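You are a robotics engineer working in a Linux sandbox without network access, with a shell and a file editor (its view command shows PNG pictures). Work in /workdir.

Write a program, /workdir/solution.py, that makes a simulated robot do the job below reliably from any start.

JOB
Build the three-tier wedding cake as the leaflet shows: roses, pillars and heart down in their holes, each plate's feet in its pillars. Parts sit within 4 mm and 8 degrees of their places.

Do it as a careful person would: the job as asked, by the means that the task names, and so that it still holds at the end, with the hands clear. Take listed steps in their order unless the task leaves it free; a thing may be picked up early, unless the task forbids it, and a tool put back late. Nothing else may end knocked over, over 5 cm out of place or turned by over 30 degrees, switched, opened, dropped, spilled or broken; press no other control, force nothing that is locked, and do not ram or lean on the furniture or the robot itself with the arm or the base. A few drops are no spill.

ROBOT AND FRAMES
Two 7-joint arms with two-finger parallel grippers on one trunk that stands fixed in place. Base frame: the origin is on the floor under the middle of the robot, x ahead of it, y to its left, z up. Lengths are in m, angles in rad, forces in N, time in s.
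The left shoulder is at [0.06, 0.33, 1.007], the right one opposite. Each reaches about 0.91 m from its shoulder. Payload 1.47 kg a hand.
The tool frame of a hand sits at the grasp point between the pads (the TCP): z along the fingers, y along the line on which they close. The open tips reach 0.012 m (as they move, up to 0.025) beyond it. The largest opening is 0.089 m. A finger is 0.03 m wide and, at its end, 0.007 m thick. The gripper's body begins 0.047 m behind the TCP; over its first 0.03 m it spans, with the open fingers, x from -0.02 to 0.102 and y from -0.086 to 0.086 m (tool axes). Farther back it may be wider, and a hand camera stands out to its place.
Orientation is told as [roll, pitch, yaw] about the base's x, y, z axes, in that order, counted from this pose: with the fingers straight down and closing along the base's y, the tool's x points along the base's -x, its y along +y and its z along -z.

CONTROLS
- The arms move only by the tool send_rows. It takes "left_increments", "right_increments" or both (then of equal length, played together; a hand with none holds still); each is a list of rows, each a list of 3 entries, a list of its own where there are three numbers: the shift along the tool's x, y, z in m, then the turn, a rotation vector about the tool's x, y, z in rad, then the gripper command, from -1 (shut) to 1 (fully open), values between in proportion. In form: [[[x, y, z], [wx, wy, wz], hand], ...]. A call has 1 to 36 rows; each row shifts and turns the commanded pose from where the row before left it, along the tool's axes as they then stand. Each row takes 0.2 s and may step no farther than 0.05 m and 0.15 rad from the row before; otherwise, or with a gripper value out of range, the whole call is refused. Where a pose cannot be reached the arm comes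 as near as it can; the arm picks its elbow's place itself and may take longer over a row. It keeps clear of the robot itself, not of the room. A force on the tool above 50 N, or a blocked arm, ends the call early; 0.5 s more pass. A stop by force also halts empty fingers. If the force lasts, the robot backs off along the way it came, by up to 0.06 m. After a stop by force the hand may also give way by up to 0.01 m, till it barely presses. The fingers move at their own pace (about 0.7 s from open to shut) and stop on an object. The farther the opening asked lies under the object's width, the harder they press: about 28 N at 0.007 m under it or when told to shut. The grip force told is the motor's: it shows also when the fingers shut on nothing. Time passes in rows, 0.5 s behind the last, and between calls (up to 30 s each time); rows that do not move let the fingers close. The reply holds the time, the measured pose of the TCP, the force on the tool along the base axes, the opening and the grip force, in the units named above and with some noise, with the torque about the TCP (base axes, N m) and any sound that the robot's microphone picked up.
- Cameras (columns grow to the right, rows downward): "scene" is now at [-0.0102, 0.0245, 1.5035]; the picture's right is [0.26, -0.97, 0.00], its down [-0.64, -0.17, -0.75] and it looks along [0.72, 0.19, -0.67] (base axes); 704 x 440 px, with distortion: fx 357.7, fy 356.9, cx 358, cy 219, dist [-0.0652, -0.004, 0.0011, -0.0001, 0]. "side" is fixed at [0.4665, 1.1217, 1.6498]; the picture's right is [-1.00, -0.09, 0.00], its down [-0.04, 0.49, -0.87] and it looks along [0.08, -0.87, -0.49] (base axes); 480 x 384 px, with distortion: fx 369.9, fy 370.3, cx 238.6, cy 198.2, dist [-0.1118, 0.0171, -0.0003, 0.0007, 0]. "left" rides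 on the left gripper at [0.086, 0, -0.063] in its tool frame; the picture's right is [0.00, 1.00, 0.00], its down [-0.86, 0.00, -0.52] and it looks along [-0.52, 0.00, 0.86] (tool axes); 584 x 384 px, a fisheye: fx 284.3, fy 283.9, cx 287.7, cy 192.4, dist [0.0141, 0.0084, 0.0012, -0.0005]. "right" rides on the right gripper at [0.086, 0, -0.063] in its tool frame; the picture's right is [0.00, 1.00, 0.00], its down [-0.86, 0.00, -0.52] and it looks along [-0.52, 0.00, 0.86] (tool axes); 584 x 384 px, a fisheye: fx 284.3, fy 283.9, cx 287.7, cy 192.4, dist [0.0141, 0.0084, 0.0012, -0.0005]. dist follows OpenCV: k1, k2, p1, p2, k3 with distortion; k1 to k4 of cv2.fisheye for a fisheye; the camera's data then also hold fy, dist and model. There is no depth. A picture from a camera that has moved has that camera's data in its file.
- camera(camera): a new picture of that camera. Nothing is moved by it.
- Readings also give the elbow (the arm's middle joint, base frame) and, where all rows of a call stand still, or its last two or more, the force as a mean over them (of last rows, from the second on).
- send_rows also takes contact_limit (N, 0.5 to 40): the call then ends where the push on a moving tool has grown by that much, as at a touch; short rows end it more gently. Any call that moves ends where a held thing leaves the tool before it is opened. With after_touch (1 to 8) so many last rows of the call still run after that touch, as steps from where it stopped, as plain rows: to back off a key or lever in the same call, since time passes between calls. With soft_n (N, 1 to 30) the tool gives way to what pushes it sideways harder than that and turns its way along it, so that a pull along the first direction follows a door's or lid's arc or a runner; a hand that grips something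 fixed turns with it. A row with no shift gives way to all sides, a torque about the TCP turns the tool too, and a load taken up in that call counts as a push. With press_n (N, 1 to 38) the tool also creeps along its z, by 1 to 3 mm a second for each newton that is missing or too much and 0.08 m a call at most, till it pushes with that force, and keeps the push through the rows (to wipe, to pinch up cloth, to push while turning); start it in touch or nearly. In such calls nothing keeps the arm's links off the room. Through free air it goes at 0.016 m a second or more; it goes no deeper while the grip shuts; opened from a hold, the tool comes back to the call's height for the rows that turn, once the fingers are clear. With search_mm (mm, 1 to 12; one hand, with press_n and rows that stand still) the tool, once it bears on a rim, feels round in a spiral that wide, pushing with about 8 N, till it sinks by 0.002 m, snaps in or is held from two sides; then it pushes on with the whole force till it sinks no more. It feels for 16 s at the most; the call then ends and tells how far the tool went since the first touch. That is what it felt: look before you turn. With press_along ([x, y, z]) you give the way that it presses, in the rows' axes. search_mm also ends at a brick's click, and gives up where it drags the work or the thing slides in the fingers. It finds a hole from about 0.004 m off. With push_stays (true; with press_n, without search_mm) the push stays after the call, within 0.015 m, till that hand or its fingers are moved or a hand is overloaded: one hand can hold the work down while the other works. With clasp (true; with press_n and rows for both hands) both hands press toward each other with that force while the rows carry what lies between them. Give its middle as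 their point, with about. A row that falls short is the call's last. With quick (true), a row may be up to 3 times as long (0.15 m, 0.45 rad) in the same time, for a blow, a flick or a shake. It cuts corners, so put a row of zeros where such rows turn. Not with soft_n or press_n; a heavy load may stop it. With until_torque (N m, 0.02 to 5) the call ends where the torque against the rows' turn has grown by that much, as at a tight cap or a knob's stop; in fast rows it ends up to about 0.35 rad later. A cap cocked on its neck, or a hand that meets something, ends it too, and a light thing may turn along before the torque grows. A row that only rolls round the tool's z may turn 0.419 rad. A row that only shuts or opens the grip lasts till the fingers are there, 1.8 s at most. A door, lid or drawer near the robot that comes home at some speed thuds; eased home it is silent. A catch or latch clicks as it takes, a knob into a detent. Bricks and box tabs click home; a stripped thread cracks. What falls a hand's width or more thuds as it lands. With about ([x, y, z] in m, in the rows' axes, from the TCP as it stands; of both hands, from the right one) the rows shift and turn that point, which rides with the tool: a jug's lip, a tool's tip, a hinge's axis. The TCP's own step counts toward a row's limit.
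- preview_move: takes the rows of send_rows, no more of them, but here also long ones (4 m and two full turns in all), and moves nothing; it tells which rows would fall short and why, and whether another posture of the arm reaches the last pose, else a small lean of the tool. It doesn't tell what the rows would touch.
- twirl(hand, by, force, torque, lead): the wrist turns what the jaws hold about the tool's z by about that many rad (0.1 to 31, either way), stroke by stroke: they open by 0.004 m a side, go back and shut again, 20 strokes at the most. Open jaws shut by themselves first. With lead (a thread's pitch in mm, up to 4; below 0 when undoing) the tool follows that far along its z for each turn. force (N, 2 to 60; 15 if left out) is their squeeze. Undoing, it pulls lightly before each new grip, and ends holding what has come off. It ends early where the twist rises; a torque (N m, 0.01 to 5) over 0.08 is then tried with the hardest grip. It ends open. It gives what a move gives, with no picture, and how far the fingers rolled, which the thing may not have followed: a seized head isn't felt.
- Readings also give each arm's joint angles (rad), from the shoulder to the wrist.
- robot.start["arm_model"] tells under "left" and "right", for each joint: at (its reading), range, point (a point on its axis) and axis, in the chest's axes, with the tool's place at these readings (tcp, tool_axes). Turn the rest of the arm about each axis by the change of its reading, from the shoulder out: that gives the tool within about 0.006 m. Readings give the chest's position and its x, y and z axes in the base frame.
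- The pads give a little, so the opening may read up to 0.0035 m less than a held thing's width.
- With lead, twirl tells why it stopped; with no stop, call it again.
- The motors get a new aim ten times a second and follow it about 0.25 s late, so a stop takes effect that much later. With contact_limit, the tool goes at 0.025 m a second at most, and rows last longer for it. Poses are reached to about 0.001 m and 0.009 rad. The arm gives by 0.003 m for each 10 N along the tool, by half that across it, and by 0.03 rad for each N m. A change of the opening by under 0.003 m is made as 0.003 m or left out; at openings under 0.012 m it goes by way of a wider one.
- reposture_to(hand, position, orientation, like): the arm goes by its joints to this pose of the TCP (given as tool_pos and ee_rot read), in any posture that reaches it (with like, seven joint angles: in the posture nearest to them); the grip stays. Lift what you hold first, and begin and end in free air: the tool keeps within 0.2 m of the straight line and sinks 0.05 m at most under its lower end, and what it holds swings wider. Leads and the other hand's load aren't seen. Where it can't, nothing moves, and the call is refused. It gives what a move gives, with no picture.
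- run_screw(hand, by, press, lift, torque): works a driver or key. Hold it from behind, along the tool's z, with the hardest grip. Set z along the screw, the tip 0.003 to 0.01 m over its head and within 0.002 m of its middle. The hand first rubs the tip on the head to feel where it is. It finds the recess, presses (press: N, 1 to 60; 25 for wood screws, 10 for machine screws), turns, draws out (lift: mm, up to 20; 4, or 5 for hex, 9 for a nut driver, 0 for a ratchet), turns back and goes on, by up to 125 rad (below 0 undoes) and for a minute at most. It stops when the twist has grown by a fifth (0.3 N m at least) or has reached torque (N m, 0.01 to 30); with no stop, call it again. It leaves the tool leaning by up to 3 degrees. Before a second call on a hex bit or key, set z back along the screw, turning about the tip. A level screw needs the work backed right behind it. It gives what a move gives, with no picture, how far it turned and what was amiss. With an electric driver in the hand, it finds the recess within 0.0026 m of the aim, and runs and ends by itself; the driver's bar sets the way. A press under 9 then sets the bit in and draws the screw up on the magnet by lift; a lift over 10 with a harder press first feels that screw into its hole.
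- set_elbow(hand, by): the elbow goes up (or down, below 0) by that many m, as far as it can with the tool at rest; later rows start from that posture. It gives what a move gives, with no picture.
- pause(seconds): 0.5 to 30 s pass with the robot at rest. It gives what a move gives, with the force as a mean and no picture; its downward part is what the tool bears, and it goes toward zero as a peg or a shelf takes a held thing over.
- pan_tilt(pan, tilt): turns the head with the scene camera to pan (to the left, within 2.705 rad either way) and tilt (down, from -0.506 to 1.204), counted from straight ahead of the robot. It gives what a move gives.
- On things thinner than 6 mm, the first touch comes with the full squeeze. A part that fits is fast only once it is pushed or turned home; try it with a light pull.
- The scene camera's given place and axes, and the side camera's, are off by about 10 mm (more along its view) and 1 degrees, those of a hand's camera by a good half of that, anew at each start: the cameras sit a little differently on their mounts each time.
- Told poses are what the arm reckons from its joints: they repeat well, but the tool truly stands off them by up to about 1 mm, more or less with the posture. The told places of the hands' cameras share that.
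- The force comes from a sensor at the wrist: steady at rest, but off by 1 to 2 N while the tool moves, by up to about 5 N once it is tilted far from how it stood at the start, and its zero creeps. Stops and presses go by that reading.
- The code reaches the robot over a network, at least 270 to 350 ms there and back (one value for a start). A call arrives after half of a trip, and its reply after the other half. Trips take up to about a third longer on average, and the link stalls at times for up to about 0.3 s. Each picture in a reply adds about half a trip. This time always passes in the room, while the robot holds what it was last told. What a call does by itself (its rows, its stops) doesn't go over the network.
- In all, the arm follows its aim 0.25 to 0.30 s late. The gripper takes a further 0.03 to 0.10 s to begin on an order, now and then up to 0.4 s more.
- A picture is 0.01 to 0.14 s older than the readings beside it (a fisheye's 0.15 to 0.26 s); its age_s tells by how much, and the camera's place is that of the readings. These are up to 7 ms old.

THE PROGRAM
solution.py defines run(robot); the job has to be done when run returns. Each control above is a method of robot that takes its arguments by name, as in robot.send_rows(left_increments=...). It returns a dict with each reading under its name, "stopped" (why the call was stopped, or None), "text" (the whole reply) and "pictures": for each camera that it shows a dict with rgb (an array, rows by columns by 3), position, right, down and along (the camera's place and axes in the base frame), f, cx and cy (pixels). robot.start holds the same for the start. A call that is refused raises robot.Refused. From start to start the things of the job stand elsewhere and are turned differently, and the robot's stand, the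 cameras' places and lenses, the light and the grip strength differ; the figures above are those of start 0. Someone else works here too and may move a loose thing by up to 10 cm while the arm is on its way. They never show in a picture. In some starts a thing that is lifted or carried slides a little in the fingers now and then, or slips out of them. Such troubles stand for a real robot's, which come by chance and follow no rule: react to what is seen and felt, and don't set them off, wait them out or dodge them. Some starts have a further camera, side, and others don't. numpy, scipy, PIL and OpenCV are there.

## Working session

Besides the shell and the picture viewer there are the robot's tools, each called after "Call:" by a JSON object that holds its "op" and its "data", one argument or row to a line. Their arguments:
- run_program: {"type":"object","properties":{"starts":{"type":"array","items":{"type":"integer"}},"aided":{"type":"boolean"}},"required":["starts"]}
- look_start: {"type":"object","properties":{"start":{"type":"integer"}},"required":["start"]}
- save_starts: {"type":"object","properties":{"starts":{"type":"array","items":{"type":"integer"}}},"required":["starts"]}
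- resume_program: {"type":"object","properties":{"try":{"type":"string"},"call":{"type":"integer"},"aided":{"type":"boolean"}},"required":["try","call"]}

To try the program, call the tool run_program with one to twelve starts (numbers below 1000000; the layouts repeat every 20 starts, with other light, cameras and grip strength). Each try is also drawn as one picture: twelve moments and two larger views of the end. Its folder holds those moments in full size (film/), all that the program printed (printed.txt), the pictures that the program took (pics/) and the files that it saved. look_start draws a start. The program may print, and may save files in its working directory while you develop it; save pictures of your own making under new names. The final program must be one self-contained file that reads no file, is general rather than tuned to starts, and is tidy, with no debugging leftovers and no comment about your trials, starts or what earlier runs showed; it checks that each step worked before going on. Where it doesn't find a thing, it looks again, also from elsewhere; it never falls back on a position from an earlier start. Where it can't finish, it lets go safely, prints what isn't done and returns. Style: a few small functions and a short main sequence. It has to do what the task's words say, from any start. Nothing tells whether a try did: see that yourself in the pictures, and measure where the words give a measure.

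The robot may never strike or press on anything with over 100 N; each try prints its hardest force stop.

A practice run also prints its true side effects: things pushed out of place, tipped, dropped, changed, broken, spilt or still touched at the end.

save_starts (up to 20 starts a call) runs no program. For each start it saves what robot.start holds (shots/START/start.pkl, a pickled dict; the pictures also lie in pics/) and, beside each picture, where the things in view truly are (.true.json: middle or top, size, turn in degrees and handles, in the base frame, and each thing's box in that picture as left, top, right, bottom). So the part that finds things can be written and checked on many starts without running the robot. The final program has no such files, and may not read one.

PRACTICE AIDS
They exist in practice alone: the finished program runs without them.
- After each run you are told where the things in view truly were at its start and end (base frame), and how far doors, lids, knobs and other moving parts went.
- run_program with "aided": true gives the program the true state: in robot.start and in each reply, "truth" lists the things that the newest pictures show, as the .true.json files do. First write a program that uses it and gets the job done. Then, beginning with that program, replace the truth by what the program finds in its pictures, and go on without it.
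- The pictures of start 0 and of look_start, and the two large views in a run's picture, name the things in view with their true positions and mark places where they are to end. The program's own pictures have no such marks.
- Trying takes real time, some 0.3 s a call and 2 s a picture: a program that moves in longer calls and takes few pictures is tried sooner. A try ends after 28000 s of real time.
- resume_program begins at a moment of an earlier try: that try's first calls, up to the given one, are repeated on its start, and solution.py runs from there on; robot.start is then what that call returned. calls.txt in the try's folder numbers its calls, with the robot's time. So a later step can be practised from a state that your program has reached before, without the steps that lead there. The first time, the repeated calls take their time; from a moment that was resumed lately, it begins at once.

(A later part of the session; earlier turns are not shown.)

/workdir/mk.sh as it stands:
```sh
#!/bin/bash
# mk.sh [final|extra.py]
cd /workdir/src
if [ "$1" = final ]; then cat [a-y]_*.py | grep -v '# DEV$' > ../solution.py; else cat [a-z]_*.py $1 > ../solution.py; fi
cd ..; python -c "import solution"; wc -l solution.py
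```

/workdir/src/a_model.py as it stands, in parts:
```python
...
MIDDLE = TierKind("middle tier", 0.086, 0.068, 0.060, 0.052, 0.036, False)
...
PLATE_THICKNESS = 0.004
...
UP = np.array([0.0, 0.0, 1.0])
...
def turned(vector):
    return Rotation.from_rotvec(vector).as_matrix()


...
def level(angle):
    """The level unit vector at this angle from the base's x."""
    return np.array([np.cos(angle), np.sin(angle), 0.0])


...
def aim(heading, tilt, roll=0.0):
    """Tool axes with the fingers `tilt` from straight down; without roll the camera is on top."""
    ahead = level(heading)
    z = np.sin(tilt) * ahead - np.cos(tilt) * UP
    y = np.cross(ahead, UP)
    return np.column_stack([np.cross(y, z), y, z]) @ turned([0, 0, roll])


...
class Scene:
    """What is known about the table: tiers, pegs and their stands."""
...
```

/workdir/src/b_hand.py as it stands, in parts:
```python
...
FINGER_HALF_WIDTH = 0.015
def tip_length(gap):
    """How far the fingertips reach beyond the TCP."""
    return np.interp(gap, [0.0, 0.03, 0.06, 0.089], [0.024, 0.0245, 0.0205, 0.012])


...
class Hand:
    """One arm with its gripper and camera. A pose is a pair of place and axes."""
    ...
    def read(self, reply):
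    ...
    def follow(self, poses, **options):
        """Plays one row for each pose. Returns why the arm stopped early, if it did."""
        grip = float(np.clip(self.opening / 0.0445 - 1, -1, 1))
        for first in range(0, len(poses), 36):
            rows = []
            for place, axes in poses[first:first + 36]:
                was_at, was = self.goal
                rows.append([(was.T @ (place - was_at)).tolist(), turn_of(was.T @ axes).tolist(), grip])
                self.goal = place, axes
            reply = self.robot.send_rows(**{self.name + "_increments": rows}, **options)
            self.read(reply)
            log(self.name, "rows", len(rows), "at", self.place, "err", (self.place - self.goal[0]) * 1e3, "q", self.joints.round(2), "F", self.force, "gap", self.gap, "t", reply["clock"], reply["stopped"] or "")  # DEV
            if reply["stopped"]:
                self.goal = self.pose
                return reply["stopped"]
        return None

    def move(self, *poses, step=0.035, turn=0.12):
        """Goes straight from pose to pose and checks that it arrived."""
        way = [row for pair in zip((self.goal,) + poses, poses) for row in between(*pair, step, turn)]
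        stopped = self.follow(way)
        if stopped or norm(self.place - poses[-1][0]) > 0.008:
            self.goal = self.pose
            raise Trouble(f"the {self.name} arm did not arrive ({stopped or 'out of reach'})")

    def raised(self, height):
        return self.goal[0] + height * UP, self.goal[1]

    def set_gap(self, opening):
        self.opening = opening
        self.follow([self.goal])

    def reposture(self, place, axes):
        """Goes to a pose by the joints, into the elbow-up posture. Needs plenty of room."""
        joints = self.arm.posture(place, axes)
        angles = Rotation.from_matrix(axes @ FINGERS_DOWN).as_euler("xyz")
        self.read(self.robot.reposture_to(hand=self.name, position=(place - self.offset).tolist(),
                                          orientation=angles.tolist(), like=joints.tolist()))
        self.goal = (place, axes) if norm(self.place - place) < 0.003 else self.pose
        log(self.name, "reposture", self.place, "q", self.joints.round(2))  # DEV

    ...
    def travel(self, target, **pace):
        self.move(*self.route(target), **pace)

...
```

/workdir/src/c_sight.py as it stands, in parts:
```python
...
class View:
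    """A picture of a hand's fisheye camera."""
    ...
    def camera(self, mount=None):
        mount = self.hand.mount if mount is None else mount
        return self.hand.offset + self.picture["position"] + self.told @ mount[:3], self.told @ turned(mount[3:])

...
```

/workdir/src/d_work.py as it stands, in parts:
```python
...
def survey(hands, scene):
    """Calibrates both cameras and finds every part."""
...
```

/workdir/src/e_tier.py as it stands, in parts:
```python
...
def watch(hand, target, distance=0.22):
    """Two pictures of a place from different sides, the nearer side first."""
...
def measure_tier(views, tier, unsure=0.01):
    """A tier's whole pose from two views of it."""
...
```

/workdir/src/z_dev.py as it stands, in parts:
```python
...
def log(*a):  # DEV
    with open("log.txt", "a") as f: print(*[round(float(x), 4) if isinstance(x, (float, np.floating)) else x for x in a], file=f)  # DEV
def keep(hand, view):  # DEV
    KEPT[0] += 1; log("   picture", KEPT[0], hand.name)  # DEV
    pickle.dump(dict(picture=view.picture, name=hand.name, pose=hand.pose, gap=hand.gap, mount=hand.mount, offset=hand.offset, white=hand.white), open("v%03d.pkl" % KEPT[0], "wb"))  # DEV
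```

View /workdir/dev/m.png

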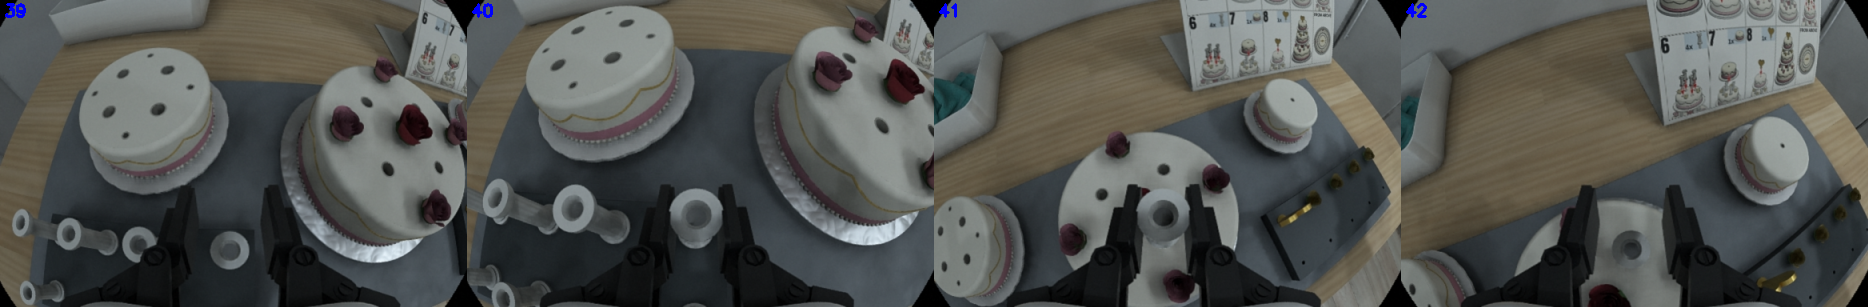

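```bash
cd /workdir; python - <<'EOF'
p='src/b_hand.py'; s=open(p).read()
s=s.replace('''            rows = []
            for place, axes in poses[first:first + 36]:''','''            rows, begun = [], self.goal[0]
            for place, axes in poses[first:first + 36]:''')
s=s.replace('''            if reply["stopped"]:
                self.goal = self.pose
                return reply["stopped"]
''','''            if reply["stopped"] and "row's line" in reply["stopped"]:
                line = self.goal[0] - begun
                self.goal = begun + line * (line @ (self.place - begun)) / (line @ line), self.goal[1]
            elif reply["stopped"]:
                self.goal = self.pose
            if reply["stopped"]:
                return reply["stopped"]
''')
s=s.replace('''    def reposture(self''','''    def raise_elbow(self):
        self.read(self.robot.set_elbow(hand=self.name, by=0.3))
        log(self.name, "elbow", self.reply[self.name + "_elbow"], "err", (self.place - self.goal[0]) * 1e3, "q", self.joints.round(2), self.reply["clock"], self.reply["text"][:200])  # DEV

    def reposture(self''')
open(p,'w').write(s)
EOF
cat > src/x1.py <<'EOF'

import os, re
def tell(hand, label):
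    reply = hand.robot.camera(camera=hand.name)
    keep(hand, View(reply["pictures"][hand.name], hand))
    for t in reply.get("truth") or []:
        if t["name"].startswith("middle"):
            c = np.array(t["centre"])
            log("TRUTH", label, c, t["yaw"], t["tilt"], "in tool", hand.axes.T @ (c - hand.place), "gap", hand.gap)

def rim_pose2(hand, rim, axes, gap, bite, under=0.0):
    return rim - axes @ [-FINGER_HALF_WIDTH, hand.side * (under - gap / 2), tip_length(gap) - bite], axes

VARIANTS = {0: dict(slant=52, bite=0.026, tilt=57, gap=0.025, over=0.002, heading=36),
            2: dict(slant=52, bite=0.026, tilt=57, gap=0.025, over=0.005, heading=36),
            3: dict(slant=52, bite=0.029, tilt=58, gap=0.026, over=0.003, heading=36),
            6: dict(slant=46, bite=0.024, tilt=58, gap=0.023, over=0.003, heading=40),
            7: dict(slant=52, bite=0.026, tilt=57, gap=0.025, over=0.003, heading=36, ride=True),
            9: dict(slant=52, bite=0.026, tilt=57, gap=0.025, over=0.003, heading=36, regrasp=True)}

def run(robot):
    scene = Scene()
    hands = [Hand(robot, name, scene) for name in ("left", "right")]
    log(os.getcwd())
    m = re.search(r"start(\d+)", os.getcwd())
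    V = VARIANTS[int(m.group(1)) if m else 0]
    log(V)
    survey(hands, scene)
    hand, tier = hands[0], scene.tiers[MIDDLE]
    seen = measure_tier(watch(hand, tier.at), tier)
    tier.at, tier.axes = np.r_[seen.at[:2], tier.at[2]], turned(seen.yaw * UP)
    tell(hand, "start")
    heading, roll = -hand.side * radians(V["heading"]), -hand.side * np.pi / 2
    inward = level(heading - hand.side * radians(V["slant"]))
    rim = tier.at - tier.kind.height * UP - tier.kind.plate * inward
    steep, gap, bite = aim(heading, radians(V["tilt"]), roll), V["gap"], V["bite"]
    side = level(heading - hand.side * np.pi / 2)
    hand.opening = gap
    out = rim_pose2(hand, rim - 0.025 * side, steep, gap, bite, 0.0015)
    hand.travel((out[0] + 0.1 * UP, out[1]))
    hand.raise_elbow()
    hand.move(out, step=0.015)
    rim = rim + V["over"] * side
    hand.move(rim_pose2(hand, rim, steep, gap, bite, 0.0015), step=0.003)
    tell(hand, "in")
    span = tier.kind.plate + 0.035
    def lifted(lift, tilt, gap):
        tipped = turned(np.cross(UP, inward) * np.arcsin(lift / span))
        return rim_pose2(hand, rim + span * (inward - tipped @ inward), tipped @ aim(heading, radians(tilt), roll), gap, bite)
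    if V.get("ride"):
        hand.move(lifted(0.012, 72, gap), step=0.004, turn=0.04)
        tell(hand, "ride")
        hand.set_gap(0.0)
    else:
        hand.set_gap(0.0)
    tell(hand, "shut")
    hand.move(lifted(0.025, 88, PLATE_THICKNESS), step=0.004, turn=0.04)
    tell(hand, "tipped")
    if V.get("regrasp"):
        hand.set_gap(0.012)
        tell(hand, "open")
        hand.move((hand.goal[0] + 0.008 * hand.goal[1][:, 2], hand.goal[1]), step=0.002)
        tell(hand, "pushed")
        hand.set_gap(0.0)
        tell(hand, "shut")
    flat = aim(heading, np.pi / 2, roll)
    place, _ = rim_pose2(hand, rim, flat, PLATE_THICKNESS, bite)
    hand.move((place + 0.05 * UP, flat), step=0.004, turn=0.04)
    tell(hand, "lifted")
    hand.move(hand.raised(0.05), step=0.01)
    tell(hand, "high")
    hand.move(hand.raised(-0.05), hand.raised(0.0), hand.raised(-0.05), step=0.049)
    tell(hand, "shaken")
    hand.read(robot.pause(seconds=15))
    tell(hand, "waited")
EOF
./mk.sh x1.py
```

```text
1086 solution.py
```

Call:
{"op": "run_program", "data": {
  "starts": [0,2,3,6,7,9],
  "aided": true
}}

```text
start 0: the program ran to its end; ended at 123 s after 66 calls; force stops 0; side effects: tier middle is still touched; picture: runs/013_start0/film.png
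truly, at the start (base frame, m): bottom cake tier middle [0.777, 0.056, 0.779], turned -90.0 degrees; pink sugar rose middle [0.626, -0.348, 0.762], turned -90.0 degrees; pink sugar rose middle [0.626, -0.288, 0.762], turned -90.0 degrees; pink sugar rose middle [0.626, -0.228, 0.762], turned -90.0 degrees; pink sugar rose middle [0.627, -0.168, 0.762], turned -90.0 degrees; large red sugar rose middle [0.627, -0.108, 0.765], turned -90.0 degrees; long pillar middle [0.683, 0.232, 0.783], turned -90.0 degrees; long pillar middle [0.683, 0.294, 0.783], turned -90.0 degrees; long pillar middle [0.683, 0.356, 0.783], turned -90.0 degrees; long pillar middle [0.683, 0.418, 0.783], turned -90.0 degrees; middle cake tier middle [0.823, 0.321, 0.79], turned -90.0 degrees; small yellow sugar rose middle [0.696, -0.348, 0.76], turned -90.0 degrees; small yellow sugar rose middle [0.696, -0.288, 0.76], turned -90.0 degrees; small yellow sugar rose middle [0.696, -0.228, 0.76], turned -90.0 degrees; small yellow sugar rose middle [0.697, -0.168, 0.76], turned -90.0 degrees; short pillar middle [0.618, 0.232, 0.773], turned -90.0 degrees
truly, at the end (base frame, m): bottom cake tier middle [0.777, 0.056, 0.779], turned -90.0 degrees; pink sugar rose middle [0.626, -0.348, 0.762], turned -90.0 degrees; pink sugar rose middle [0.626, -0.288, 0.762], turned -90.0 degrees; pink sugar rose middle [0.626, -0.228, 0.762], turned -90.0 degrees; pink sugar rose middle [0.627, -0.168, 0.762], turned -90.0 degrees; large red sugar rose middle [0.627, -0.108, 0.765], turned -90.0 degrees; long pillar middle [0.683, 0.232, 0.783], turned -90.0 degrees; long pillar middle [0.683, 0.294, 0.783], turned -90.0 degrees; long pillar middle [0.683, 0.356, 0.783], turned -90.0 degrees; long pillar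 middle [0.683, 0.418, 0.783], turned -90.0 degrees; middle cake tier middle [0.825, 0.314, 0.835], turned -85.0 degrees; small yellow sugar rose middle [0.696, -0.348, 0.76], turned -90.0 degrees; small yellow sugar rose middle [0.696, -0.288, 0.76], turned -90.0 degrees; small yellow sugar rose middle [0.696, -0.228, 0.76], turned -90.0 degrees; small yellow sugar rose middle [0.697, -0.168, 0.76], turned -90.0 degrees; short pillar middle [0.618, 0.232, 0.773], turned -90.0 degrees

start 2: the program ran to its end; ended at 124 s after 66 calls; force stops 0; side effects: tier middle is still touched; picture: runs/013_start2/film.png
truly, at the start (base frame, m): bottom cake tier middle [0.784, 0.051, 0.779], turned -88.0 degrees; pink sugar rose middle [0.645, -0.358, 0.762], turned -88.0 degrees; pink sugar rose middle [0.644, -0.298, 0.762], turned -88.0 degrees; pink sugar rose middle [0.642, -0.238, 0.762], turned -88.0 degrees; pink sugar rose middle [0.64, -0.178, 0.762], turned -88.0 degrees; large red sugar rose middle [0.639, -0.118, 0.765], turned -88.0 degrees; long pillar middle [0.684, 0.223, 0.783], turned -88.0 degrees; long pillar middle [0.682, 0.285, 0.783], turned -88.0 degrees; long pillar middle [0.68, 0.347, 0.783], turned -88.0 degrees; long pillar middle [0.679, 0.409, 0.783], turned -88.0 degrees; middle cake tier middle [0.821, 0.317, 0.79], turned -88.0 degrees; small yellow sugar rose middle [0.715, -0.356, 0.76], turned -88.0 degrees; small yellow sugar rose middle [0.714, -0.296, 0.76], turned -88.0 degrees; small yellow sugar rose middle [0.712, -0.236, 0.76], turned -88.0 degrees; small yellow sugar rose middle [0.71, -0.176, 0.76], turned -88.0 degrees; short pillar middle [0.619, 0.221, 0.773], turned -88.0 degrees
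truly, at the end (base frame, m): bottom cake tier middle [0.784, 0.051, 0.779], turned -88.0 degrees; pink sugar rose middle [0.645, -0.358, 0.762], turned -88.0 degrees; pink sugar rose middle [0.644, -0.298, 0.762], turned -88.0 degrees; pink sugar rose middle [0.642, -0.238, 0.762], turned -88.0 degrees; pink sugar rose middle [0.64, -0.178, 0.762], turned -88.0 degrees; large red sugar rose middle [0.639, -0.118, 0.765], turned -88.0 degrees; long pillar middle [0.684, 0.223, 0.783], turned -88.0 degrees; long pillar middle [0.682, 0.285, 0.783], turned -88.0 degrees; long pillar middle [0.68, 0.347, 0.783], turned -88.0 degrees; long pillar middle [0.679, 0.409, 0.783], turned -88.0 degrees; middle cake tier middle [0.828, 0.308, 0.836], turned -79.0 degrees; small yellow sugar rose middle [0.715, -0.356, 0.76], turned -88.0 degrees; small yellow sugar rose middle [0.714, -0.296, 0.76], turned -88.0 degrees; small yellow sugar rose middle [0.712, -0.236, 0.76], turned -88.0 degrees; small yellow sugar rose middle [0.71, -0.176, 0.76], turned -88.0 degrees; short pillar middle [0.619, 0.221, 0.773], turned -88.0 degrees

start 3: the program ran to its end; ended at 123 s after 66 calls; force stops 0; side effects: tier middle is still touched; picture: runs/013_start3/film.png
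truly, at the start (base frame, m): bottom cake tier middle [0.776, 0.03, 0.779], turned -92.0 degrees; pink sugar rose middle [0.614, -0.37, 0.762], turned -92.0 degrees; pink sugar rose middle [0.615, -0.31, 0.762], turned -92.0 degrees; pink sugar rose middle [0.617, -0.25, 0.762], turned -92.0 degrees; pink sugar rose middle [0.619, -0.19, 0.762], turned -92.0 degrees; large red sugar rose middle [0.621, -0.13, 0.765], turned -92.0 degrees; long pillar middle [0.686, 0.208, 0.783], turned -92.0 degrees; long pillar middle [0.688, 0.27, 0.783], turned -92.0 degrees; long pillar middle [0.69, 0.332, 0.783], turned -92.0 degrees; long pillar middle [0.692, 0.394, 0.783], turned -92.0 degrees; middle cake tier middle [0.829, 0.294, 0.79], turned -92.0 degrees; small yellow sugar rose middle [0.684, -0.372, 0.76], turned -92.0 degrees; small yellow sugar rose middle [0.685, -0.312, 0.76], turned -92.0 degrees; small yellow sugar rose middle [0.687, -0.252, 0.76], turned -92.0 degrees; small yellow sugar rose middle [0.689, -0.192, 0.76], turned -92.0 degrees; short pillar middle [0.621, 0.21, 0.773], turned -92.0 degrees
truly, at the end (base frame, m): bottom cake tier middle [0.776, 0.03, 0.779], turned -92.0 degrees; pink sugar rose middle [0.614, -0.37, 0.762], turned -92.0 degrees; pink sugar rose middle [0.615, -0.31, 0.762], turned -92.0 degrees; pink sugar rose middle [0.617, -0.25, 0.762], turned -92.0 degrees; pink sugar rose middle [0.619, -0.19, 0.762], turned -92.0 degrees; large red sugar rose middle [0.621, -0.13, 0.765], turned -92.0 degrees; long pillar middle [0.686, 0.208, 0.783], turned -92.0 degrees; long pillar middle [0.688, 0.27, 0.783], turned -92.0 degrees; long pillar middle [0.69, 0.332, 0.783], turned -92.0 degrees; long pillar middle [0.692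, 0.394, 0.783], turned -92.0 degrees; middle cake tier middle [0.829, 0.288, 0.839], turned -88.0 degrees; small yellow sugar rose middle [0.684, -0.372, 0.76], turned -92.0 degrees; small yellow sugar rose middle [0.685, -0.312, 0.76], turned -92.0 degrees; small yellow sugar rose middle [0.687, -0.252, 0.76], turned -92.0 degrees; small yellow sugar rose middle [0.689, -0.192, 0.76], turned -92.0 degrees; short pillar middle [0.621, 0.21, 0.773], turned -92.0 degrees

start 6: the program ran to its end; ended at 120 s after 66 calls; force stops 0; side effects: tier middle is still touched; picture: runs/013_start6/film.png
truly, at the start (base frame, m): bottom cake tier middle [0.777, 0.03, 0.779], turned -89.0 degrees; pink sugar rose middle [0.631, -0.376, 0.762], turned -89.0 degrees; pink sugar rose middle [0.631, -0.316, 0.762], turned -89.0 degrees; pink sugar rose middle [0.63, -0.256, 0.762], turned -89.0 degrees; pink sugar rose middle [0.63, -0.196, 0.762], turned -89.0 degrees; large red sugar rose middle [0.629, -0.136, 0.765], turned -89.0 degrees; long pillar middle [0.681, 0.205, 0.783], turned -89.0 degrees; long pillar middle [0.68, 0.267, 0.783], turned -89.0 degrees; long pillar middle [0.68, 0.329, 0.783], turned -89.0 degrees; long pillar middle [0.679, 0.391, 0.783], turned -89.0 degrees; middle cake tier middle [0.82, 0.296, 0.79], turned -89.0 degrees; small yellow sugar rose middle [0.701, -0.375, 0.76], turned -89.0 degrees; small yellow sugar rose middle [0.701, -0.315, 0.76], turned -89.0 degrees; small yellow sugar rose middle [0.7, -0.255, 0.76], turned -89.0 degrees; small yellow sugar rose middle [0.7, -0.195, 0.76], turned -89.0 degrees; short pillar middle [0.616, 0.204, 0.773], turned -89.0 degrees
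truly, at the end (base frame, m): bottom cake tier middle [0.777, 0.03, 0.779], turned -89.0 degrees; pink sugar rose middle [0.631, -0.376, 0.762], turned -89.0 degrees; pink sugar rose middle [0.631, -0.316, 0.762], turned -89.0 degrees; pink sugar rose middle [0.63, -0.256, 0.762], turned -89.0 degrees; pink sugar rose middle [0.63, -0.196, 0.762], turned -89.0 degrees; large red sugar rose middle [0.629, -0.136, 0.765], turned -89.0 degrees; long pillar middle [0.681, 0.205, 0.783], turned -89.0 degrees; long pillar middle [0.68, 0.267, 0.783], turned -89.0 degrees; long pillar middle [0.68, 0.329, 0.783], turned -89.0 degrees; long pillar middle [0.679, 0.391, 0.783], turned -89.0 degrees; middle cake tier middle [0.826, 0.287, 0.835], turned -80.0 degrees; small yellow sugar rose middle [0.701, -0.375, 0.76], turned -89.0 degrees; small yellow sugar rose middle [0.701, -0.315, 0.76], turned -89.0 degrees; small yellow sugar rose middle [0.7, -0.255, 0.76], turned -89.0 degrees; small yellow sugar rose middle [0.7, -0.195, 0.76], turned -89.0 degrees; short pillar middle [0.616, 0.204, 0.773], turned -89.0 degrees

start 7: the program crashed; ended at 112 s after 65 calls; force stops 0; side effects: none; picture: runs/013_start7/film.png
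truly, at the start (base frame, m): bottom cake tier middle [0.783, 0.051, 0.779], turned -89.0 degrees; pink sugar rose middle [0.641, -0.357, 0.762], turned -89.0 degrees; pink sugar rose middle [0.639, -0.297, 0.762], turned -89.0 degrees; pink sugar rose middle [0.638, -0.237, 0.762], turned -89.0 degrees; pink sugar rose middle [0.637, -0.177, 0.762], turned -89.0 degrees; large red sugar rose middle [0.636, -0.117, 0.765], turned -89.0 degrees; long pillar middle [0.684, 0.224, 0.783], turned -89.0 degrees; long pillar middle [0.683, 0.286, 0.783], turned -89.0 degrees; long pillar middle [0.682, 0.348, 0.783], turned -89.0 degrees; long pillar middle [0.68, 0.41, 0.783], turned -89.0 degrees; middle cake tier middle [0.822, 0.317, 0.79], turned -89.0 degrees; small yellow sugar rose middle [0.71, -0.356, 0.76], turned -89.0 degrees; small yellow sugar rose middle [0.709, -0.296, 0.76], turned -89.0 degrees; small yellow sugar rose middle [0.708, -0.236, 0.76], turned -89.0 degrees; small yellow sugar rose middle [0.707, -0.176, 0.76], turned -89.0 degrees; short pillar middle [0.619, 0.223, 0.773], turned -89.0 degrees
truly, at the end (base frame, m): bottom cake tier middle [0.783, 0.051, 0.779], turned -89.0 degrees; pink sugar rose middle [0.641, -0.357, 0.762], turned -89.0 degrees; pink sugar rose middle [0.639, -0.297, 0.762], turned -89.0 degrees; pink sugar rose middle [0.638, -0.237, 0.762], turned -89.0 degrees; pink sugar rose middle [0.637, -0.177, 0.762], turned -89.0 degrees; large red sugar rose middle [0.636, -0.117, 0.765], turned -89.0 degrees; long pillar middle [0.684, 0.224, 0.783], turned -89.0 degrees; long pillar middle [0.683, 0.286, 0.783], turned -89.0 degrees; long pillar middle [0.682, 0.348, 0.783], turned -89.0 degrees; long pillar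 middle [0.681, 0.41, 0.783], turned -89.0 degrees; middle cake tier middle [0.829, 0.244, 0.783], turned -81.0 degrees; small yellow sugar rose middle [0.71, -0.356, 0.76], turned -89.0 degrees; small yellow sugar rose middle [0.709, -0.296, 0.76], turned -89.0 degrees; small yellow sugar rose middle [0.708, -0.236, 0.76], turned -89.0 degrees; small yellow sugar rose middle [0.707, -0.176, 0.76], turned -89.0 degrees; short pillar middle [0.619, 0.223, 0.773], turned -89.0 degrees
Traceback (most recent call last):
  File "solution.py", line 1083, in run
    hand.move(hand.raised(-0.05), hand.raised(0.0), hand.raised(-0.05), step=0.049)
    ~~~~~~~~~^^^^^^^^^^^^^^^^^^^^^^^^^^^^^^^^^^^^^^^^^^^^^^^^^^^^^^^^^^^^^^^^^^^^^^
  File "solution.py", line 262, in move
    raise Trouble(f"the {self.name} arm did not arrive ({stopped or 'out of reach'})")
<run_path>.Trouble: the left arm did not arrive (stopped in row 6 (left hand): the held thing left the tool; the commanded pose is now the measured one)

start 9: the program ran to its end; ended at 131 s after 72 calls; force stops 0; side effects: tier middle is still touched; picture: runs/013_start9/film.png
truly, at the start (base frame, m): bottom cake tier middle [0.782, 0.03, 0.779], turned -91.0 degrees; pink sugar rose middle [0.624, -0.372, 0.762], turned -91.0 degrees; pink sugar rose middle [0.625, -0.312, 0.762], turned -91.0 degrees; pink sugar rose middle [0.626, -0.252, 0.762], turned -91.0 degrees; pink sugar rose middle [0.628, -0.192, 0.762], turned -91.0 degrees; large red sugar rose middle [0.629, -0.132, 0.765], turned -91.0 degrees; long pillar middle [0.691, 0.207, 0.783], turned -91.0 degrees; long pillar middle [0.692, 0.269, 0.783], turned -91.0 degrees; long pillar middle [0.693, 0.331, 0.783], turned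 -91.0 degrees; long pillar middle [0.695, 0.393, 0.783], turned -91.0 degrees; middle cake tier middle [0.833, 0.294, 0.79], turned -91.0 degrees; small yellow sugar rose middle [0.694, -0.373, 0.76], turned -91.0 degrees; small yellow sugar rose middle [0.695, -0.313, 0.76], turned -91.0 degrees; small yellow sugar rose middle [0.696, -0.253, 0.76], turned -91.0 degrees; small yellow sugar rose middle [0.698, -0.193, 0.76], turned -91.0 degrees; short pillar middle [0.626, 0.208, 0.773], turned -91.0 degrees
truly, at the end (base frame, m): bottom cake tier middle [0.782, 0.03, 0.779], turned -91.0 degrees; pink sugar rose middle [0.624, -0.372, 0.762], turned -91.0 degrees; pink sugar rose middle [0.625, -0.312, 0.762], turned -91.0 degrees; pink sugar rose middle [0.626, -0.252, 0.762], turned -91.0 degrees; pink sugar rose middle [0.628, -0.192, 0.762], turned -91.0 degrees; large red sugar rose middle [0.629, -0.132, 0.765], turned -91.0 degrees; long pillar middle [0.691, 0.207, 0.783], turned -91.0 degrees; long pillar middle [0.692, 0.269, 0.783], turned -91.0 degrees; long pillar middle [0.693, 0.331, 0.783], turned -91.0 degrees; long pillar middle [0.695, 0.393, 0.783], turned -91.0 degrees; middle cake tier middle [0.828, 0.278, 0.803], turned -88.0 degrees; small yellow sugar rose middle [0.694, -0.373, 0.76], turned -91.0 degrees; small yellow sugar rose middle [0.695, -0.313, 0.76], turned -91.0 degrees; small yellow sugar rose middle [0.696, -0.253, 0.76], turned -91.0 degrees; small yellow sugar rose middle [0.698, -0.193, 0.76], turned -91.0 degrees; short pillar middle [0.626, 0.208, 0.773], turned -91.0 degrees
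```

```bash
cd /workdir; for s in 0 2 3 6 7 9; do echo "== $s"; grep -E 'slant|TRUTH|elbow|measured m' runs/013_start$s/log.txt | cut -c1-190; done; sed -n '/TRUTH start/,$p' runs/013_start0/log.txt | grep -v TRUTH | grep -v picture | cut -c1-200
```

```text
== 0
{'slant': 52, 'bite': 0.026, 'tilt': 57, 'gap': 0.025, 'over': 0.002, 'heading': 36}
measured middle tier [0.8223 0.3208 0.8254] [ 0.0273  1.035  -0.0129] 16 1.2598
TRUTH start [0.823 0.321 0.79 ] -90.0 0 in tool [-0.0412 -0.0015  0.1473] gap 0.0
left elbow [0.309, 0.4469, 1.1199] err [0.2436 0.1989 0.6348] q [-0.52  1.02  0.46  1.16  0.85  0.57 -0.08] 87.1 clock: 87.1
TRUTH in [0.821 0.318 0.79 ] -90.0 0 in tool [-0.0834  0.0411  0.0285] gap 0.025
TRUTH shut [0.844 0.323 0.807] -84.0 32 in tool [-0.0691  0.0596  0.0347] gap 0.0083
TRUTH tipped [0.825 0.309 0.796] -85.0 11 in tool [-0.0834  0.0266  0.055 ] gap 0.0045
TRUTH lifted [0.825 0.314 0.835] -85.0 2 in tool [-0.0843  0.0207  0.0573] gap 0.0045
TRUTH high [0.824 0.314 0.885] -85.0 2 in tool [-0.0848  0.0214  0.0569] gap 0.0045
TRUTH shaken [0.825 0.314 0.835] -85.0 2 in tool [-0.0841  0.0197  0.0572] gap 0.0045
TRUTH waited [0.825 0.314 0.835] -85.0 2 in tool [-0.0843  0.0205  0.0572] gap 0.0045
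== 2
{'slant': 52, 'bite': 0.026, 'tilt': 57, 'gap': 0.025, 'over': 0.005, 'heading': 36}
measured middle tier [0.8215 0.3168 0.8251] [0.1318 0.5629 1.7201] 16 1.1698
TRUTH start [0.821 0.317 0.79 ] -88.0 0 in tool [-0.0421 -0.0004  0.147 ] gap 0.0
left elbow [0.314, 0.426, 1.1278] err [ 0.0946 -0.2075  0.4151] q [-0.41  0.98  0.26  1.16  1.06  0.64 -0.16] 87.8 clock: 87.8
TRUTH in [0.819 0.312 0.79 ] -88.0 0 in tool [-0.0837  0.0404  0.0282] gap 0.0248
TRUTH shut [0.845 0.312 0.803] -79.0 28 in tool [-0.07    0.0561  0.0416] gap 0.0084
TRUTH tipped [0.829 0.303 0.796] -79.0 12 in tool [-0.0803  0.0265  0.0602] gap 0.004
TRUTH lifted [0.828 0.309 0.837] -79.0 2 in tool [-0.0805  0.0213  0.061 ] gap 0.0044
TRUTH high [0.827 0.308 0.887] -79.0 2 in tool [-0.0811  0.0221  0.0604] gap 0.0044
TRUTH shaken [0.828 0.308 0.836] -79.0 2 in tool [-0.0809  0.021   0.0609] gap 0.0044
TRUTH waited [0.828 0.308 0.836] -79.0 2 in tool [-0.081   0.0208  0.061 ] gap 0.0044
== 3
{'slant': 52, 'bite': 0.029, 'tilt': 58, 'gap': 0.026, 'over': 0.003, 'heading': 36}
measured middle tier [0.8274 0.2947 0.8239] [-0.0172  0.3875 -1.7656] 16 0.6713
TRUTH start [0.829 0.294 0.79 ] -92.0 0 in tool [-0.042   0.0003  0.1504] gap 0.0
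left elbow [0.3192, 0.416, 1.1251] err [0.4365 0.3351 1.0617] q [-0.37  0.99  0.26  1.15  1.08  0.61 -0.16] 87.9 clock: 87.9
TRUTH in [0.827 0.29  0.79 ] -91.0 0 in tool [-0.0837  0.0392  0.0285] gap 0.0259
TRUTH shut [0.849 0.293 0.806] -87.0 31 in tool [-0.0712  0.056   0.036 ] gap 0.0084
TRUTH tipped [0.829 0.283 0.797] -88.0 12 in tool [-0.0831  0.0267  0.0516] gap 0.0041
TRUTH lifted [0.829 0.288 0.84 ] -88.0 1 in tool [-0.0835  0.0235  0.0526] gap 0.0043
TRUTH high [0.829 0.288 0.889] -88.0 1 in tool [-0.0833  0.0233  0.0528] gap 0.0043
TRUTH shaken [0.829 0.288 0.839] -88.0 2 in tool [-0.0837  0.0233  0.0524] gap 0.0043
TRUTH waited [0.829 0.288 0.839] -88.0 2 in tool [-0.0836  0.0234  0.0525] gap 0.0043
== 6
{'slant': 46, 'bite': 0.024, 'tilt': 58, 'gap': 0.023, 'over': 0.003, 'heading': 40}
measured middle tier [0.8217 0.2954 0.8234] [ 0.0823 -0.2217  0.501 ] 16 0.5892
TRUTH start [0.82  0.296 0.79 ] -89.0 0 in tool [-0.0414 -0.0012  0.1477] gap 0.0
left elbow [0.3189, 0.412, 1.1299] err [-0.6051  0.7989  0.5246] q [-0.34  0.97  0.15  1.15  1.16  0.74 -0.22] 84.8 clock: 84.8
TRUTH in [0.818 0.29  0.79 ] -88.0 0 in tool [-0.08    0.0439  0.0375] gap 0.0227
TRUTH shut [0.839 0.294 0.805] -82.0 28 in tool [-0.0662  0.0589  0.0433] gap 0.0085
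TRUTH tipped [0.824 0.281 0.795] -81.0 12 in tool [-0.0781  0.0256  0.0651] gap 0.004
TRUTH lifted [0.825 0.287 0.836] -80.0 3 in tool [-0.0786  0.02    0.0673] gap 0.0044
TRUTH high [0.825 0.286 0.885] -80.0 3 in tool [-0.0785  0.0197  0.0673] gap 0.0044
TRUTH shaken [0.826 0.287 0.835] -80.0 3 in tool [-0.0778  0.0191  0.0675] gap 0.0044
TRUTH waited [0.826 0.287 0.835] -80.0 3 in tool [-0.0779  0.019   0.0678] gap 0.0044
== 7
{'slant': 52, 'bite': 0.026, 'tilt': 57, 'gap': 0.025, 'over': 0.003, 'heading': 36, 'ride': True}
measured middle tier [0.8234 0.3171 0.8234] [0.0727 0.1902 1.1821] 16 0.3344
TRUTH start [0.822 0.317 0.79 ] -89.0 0 in tool [-0.0419 -0.001   0.1465] gap 0.0
left elbow [0.3091, 0.449, 1.1191] err [0.0405 0.9374 0.3244] q [-0.54  1.03  0.48  1.17  0.82  0.56 -0.08] 90.0 clock: 90.0
TRUTH in [0.821 0.313 0.79 ] -89.0 0 in tool [-0.0842  0.0405  0.0285] gap 0.0248
TRUTH ride [0.82  0.306 0.792] -89.0 3 in tool [-0.0875  0.0294  0.0416] gap 0.0252
TRUTH shut [0.833 0.301 0.797] -87.0 16 in tool [-0.0842  0.037   0.0525] gap 0.0048
TRUTH tipped [0.825 0.301 0.795] -86.0 11 in tool [-0.0861  0.027   0.0567] gap 0.004
TRUTH lifted [0.826 0.303 0.804] -84.0 24 in tool [-0.089  -0.0104  0.0609] gap 0.0056
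TRUTH high [0.826 0.309 0.828] -82.0 42 in tool [-0.0843 -0.0366  0.0574] gap 0.0064
== 9
{'slant': 52, 'bite': 0.026, 'tilt': 57, 'gap': 0.025, 'over': 0.003, 'heading': 36, 'regrasp': True}
measured middle tier [0.8337 0.2927 0.8232] [ 0.0753 -0.3545 -1.1143] 16 0.6275
TRUTH start [0.833 0.294 0.79 ] -91.0 0 in tool [-0.0411 -0.0014  0.1486] gap 0.0
left elbow [0.3201, 0.4229, 1.1189] err [ 0.3972 -0.2966  0.0044] q [-0.41  1.02  0.34  1.13  0.96  0.58 -0.09] 88.0 clock: 88.0
TRUTH in [0.831 0.291 0.79 ] -91.0 0 in tool [-0.0832  0.039   0.0273] gap 0.0249
TRUTH shut [0.853 0.294 0.807] -86.0 32 in tool [-0.0701  0.0572  0.0331] gap 0.0087
TRUTH tipped [0.834 0.283 0.796] -87.0 12 in tool [-0.0825  0.0254  0.0516] gap 0.0039
TRUTH open [0.834 0.282 0.795] -87.0 10 in tool [-0.0839  0.0255  0.0521] gap 0.012
TRUTH pushed [0.836 0.277 0.794] -90.0 9 in tool [-0.0875  0.0264  0.0498] gap 0.012
TRUTH shut [0.836 0.276 0.795] -90.0 11 in tool [-0.0879  0.0269  0.0501] gap 0.0039
TRUTH lifted [0.83  0.282 0.804] -88.0 24 in tool [-0.091  -0.0111  0.0546] gap 0.0059
TRUTH high [0.831 0.288 0.828] -85.0 42 in tool [-0.0853 -0.0371  0.052 ] gap 0.0067
TRUTH shaken [0.828 0.278 0.803] -88.0 24 in tool [-0.0951 -0.0124  0.0548] gap 0.0045
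TRUTH waited [0.828 0.278 0.803] -88.0 24 in tool [-0.0952 -0.0119  0.0551] gap 0.0045
left rows 12 at [0.8488 0.4342 0.8715] err [ 0.0436 -0.6011  0.1348] q [-0.78  1.2   0.92  1.22  0.14  0.43  0.27] F [-0.6  1.5 -0.4] gap 0.025 t 85.3 
left elbow [0.309, 0.4469, 1.1199] err [0.2436 0.1989 0.6348] q [-0.52  1.02  0.46  1.16  0.85  0.57 -0.08] 87.1 clock: 87.1
left_tool_pos: [0.849, 0.435, 0.872]
left_ee_rot: [0.995, 0.002, -2.201]
left_force: [-0.6, 1.6, -0.1]
left_moment: [-0.11, -0.06, -0.17]
left_finger_gap: 0.025
left_grasp_force: 0.1
left_
left rows 7 at [0.8495 0.4348 0.7711] err [ 0.7436 -0.0011 -0.2652] q [-0.52  1.24  0.5   1.06  0.86  0.51 -0.22] F [-0.6  1.7  0.3] gap 0.025 t 89.4 
left rows 9 at [0.8325 0.4127 0.7711] err [-0.3862 -0.2576 -0.2652] q [-0.55  1.17  0.56  1.23  0.92  0.42 -0.3 ] F [-0.4  1.9  0. ] gap 0.025 t 92.1 
left rows 1 at [0.8344 0.4149 0.7755] err [1.5138 1.9424 4.1348] q [-0.56  1.17  0.56  1.22  0.93  0.42 -0.31] F [0.9 3.  3.4] gap 0.0083 t 94.1 
left rows 12 at [0.829  0.4122 0.7922] err [ 0.3023 -0.6466  0.1206] q [-0.84  1.4   0.96  1.27  1.13  0.48 -1.02] F [-0.4  1.   1.1] gap 0.0045 t 97.9 
left rows 6 at [0.8284 0.4159 0.8144] err [-0.1292 -0.2232 -0.6022] q [-0.89  1.46  1.01  1.25  1.17  0.61 -0.95] F [-0.6  2.5 -2.7] gap 0.0045 t 100.5 
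left rows 6 at [0.828  0.4161 0.8638] err [-0.5292 -0.0232 -1.2022] q [-0.93  1.35  1.04  1.33  1.2   0.57 -0.92] F [-0.9  2.4 -2.7] gap 0.0045 t 103.1 
left rows 6 at [0.8282 0.4156 0.8152] err [-0.3292 -0.5232  0.1978] q [-0.89  1.45  1.01  1.25  1.18  0.61 -0.96] F [-0.3  2.5 -2. ] gap 0.0045 t 105.6 
```

```bash
cd /workdir; cat > src/x1.py <<'EOF'

import os, re
def tell(hand, label):
    reply = hand.robot.camera(camera=hand.name)
    keep(hand, View(reply["pictures"][hand.name], hand))
    for t in reply.get("truth") or []:
        if t["name"].startswith("middle"):
            c = np.array(t["centre"]); q = hand.axes.T @ (c - hand.place)
            log("TRUTH", label, c, t["yaw"], t["tilt"], "in tool", q, "gap", hand.gap, "bite", round(86 - 1e3 * np.hypot(q[0] + 0.015, q[2] - 0.024), 1), "grip", hand.reply["left_grasp_force"], hand.force)

def rim_pose2(hand, rim, axes, gap, bite, under=0.0):
    return rim - axes @ [-FINGER_HALF_WIDTH, hand.side * (under - gap / 2), tip_length(gap) - bite], axes

B = dict(slant=53, bite=0.029, tilt=57, gap=0.026, over=0.001, heading=32, swing=22, gentle=False, pitch=4)
VARIANTS = {0: dict(B), 2: dict(B, gentle=True), 3: dict(B, swing=32), 6: dict(B, bite=0.025, gap=0.024, swing=30),
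            7: dict(B, gentle=True, swing=30, pitch=7), 9: dict(B, gentle=True, swing=30, pitch=2)}

def run(robot):
    scene = Scene()
    hands = [Hand(robot, name, scene) for name in ("left", "right")]
    m = re.search(r"start(\d+)", os.getcwd())
    V = VARIANTS[int(m.group(1)) if m else 0]
    log(V)
    survey(hands, scene)
    hand, tier = hands[0], scene.tiers[MIDDLE]
    seen = measure_tier(watch(hand, tier.at), tier)
    tier.at, tier.axes = np.r_[seen.at[:2], tier.at[2]], turned(seen.yaw * UP)
    tell(hand, "start")
    heading, roll = -hand.side * radians(V["heading"]), -hand.side * np.pi / 2
    inward = level(heading - hand.side * radians(V["slant"]))
    rim = tier.at - tier.kind.height * UP - tier.kind.plate * inward
    steep, gap, bite = aim(heading, radians(V["tilt"]), roll), V["gap"], V["bite"]
    side = level(heading - hand.side * np.pi / 2)
    hand.opening = gap
    out = rim_pose2(hand, rim - 0.025 * side, steep, gap, bite, 0.001)
    hand.travel((out[0] + 0.1 * UP, out[1]))
    hand.raise_elbow()
    hand.move(out, step=0.015)
    rim = rim + V["over"] * side
    hand.move(rim_pose2(hand, rim, steep, gap, bite, 0.001), step=0.003)
    tell(hand, "in")
    span = tier.kind.plate + 0.04
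    def lifted(lift, pitch, gap, swing=0):
        tipped = turned(np.cross(UP, inward) * np.arcsin(lift / span))
        return rim_pose2(hand, rim + span * (inward - tipped @ inward), tipped @ aim(heading - hand.side * radians(swing), radians(90 - pitch), roll), gap, bite)
    if V["gentle"]:
        hand.set_gap(0.014)
        tell(hand, "half")
        hand.move(lifted(0.016, 17, 0.014), step=0.004, turn=0.04)
        tell(hand, "half up")
    hand.set_gap(0.0)
    tell(hand, "shut")
    hand.move(lifted(0.026, 0, PLATE_THICKNESS), step=0.004, turn=0.04)
    tell(hand, "tipped")
    hand.opening = 0.012
    hand.move(lifted(0.025, V["pitch"], 0.012), step=0.002, turn=0.03)
    tell(hand, "open")
    hand.move(*[lifted(0.025, V["pitch"], 0.012, s) for s in np.linspace(0, V["swing"], 5)[1:]], step=0.003, turn=0.04)
    tell(hand, "swung")
    hand.set_gap(0.0)
    tell(hand, "shut")
    flat = aim(heading - hand.side * radians(V["swing"]), np.pi / 2, roll)
    place, _ = rim_pose2(hand, rim, flat, PLATE_THICKNESS, bite)
    hand.move((place + 0.05 * UP, flat), step=0.004, turn=0.04)
    tell(hand, "lifted")
    hand.move(hand.raised(0.05), step=0.01)
    tell(hand, "high")
EOF
./mk.sh x1.py
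```

```text
1078 solution.py
```

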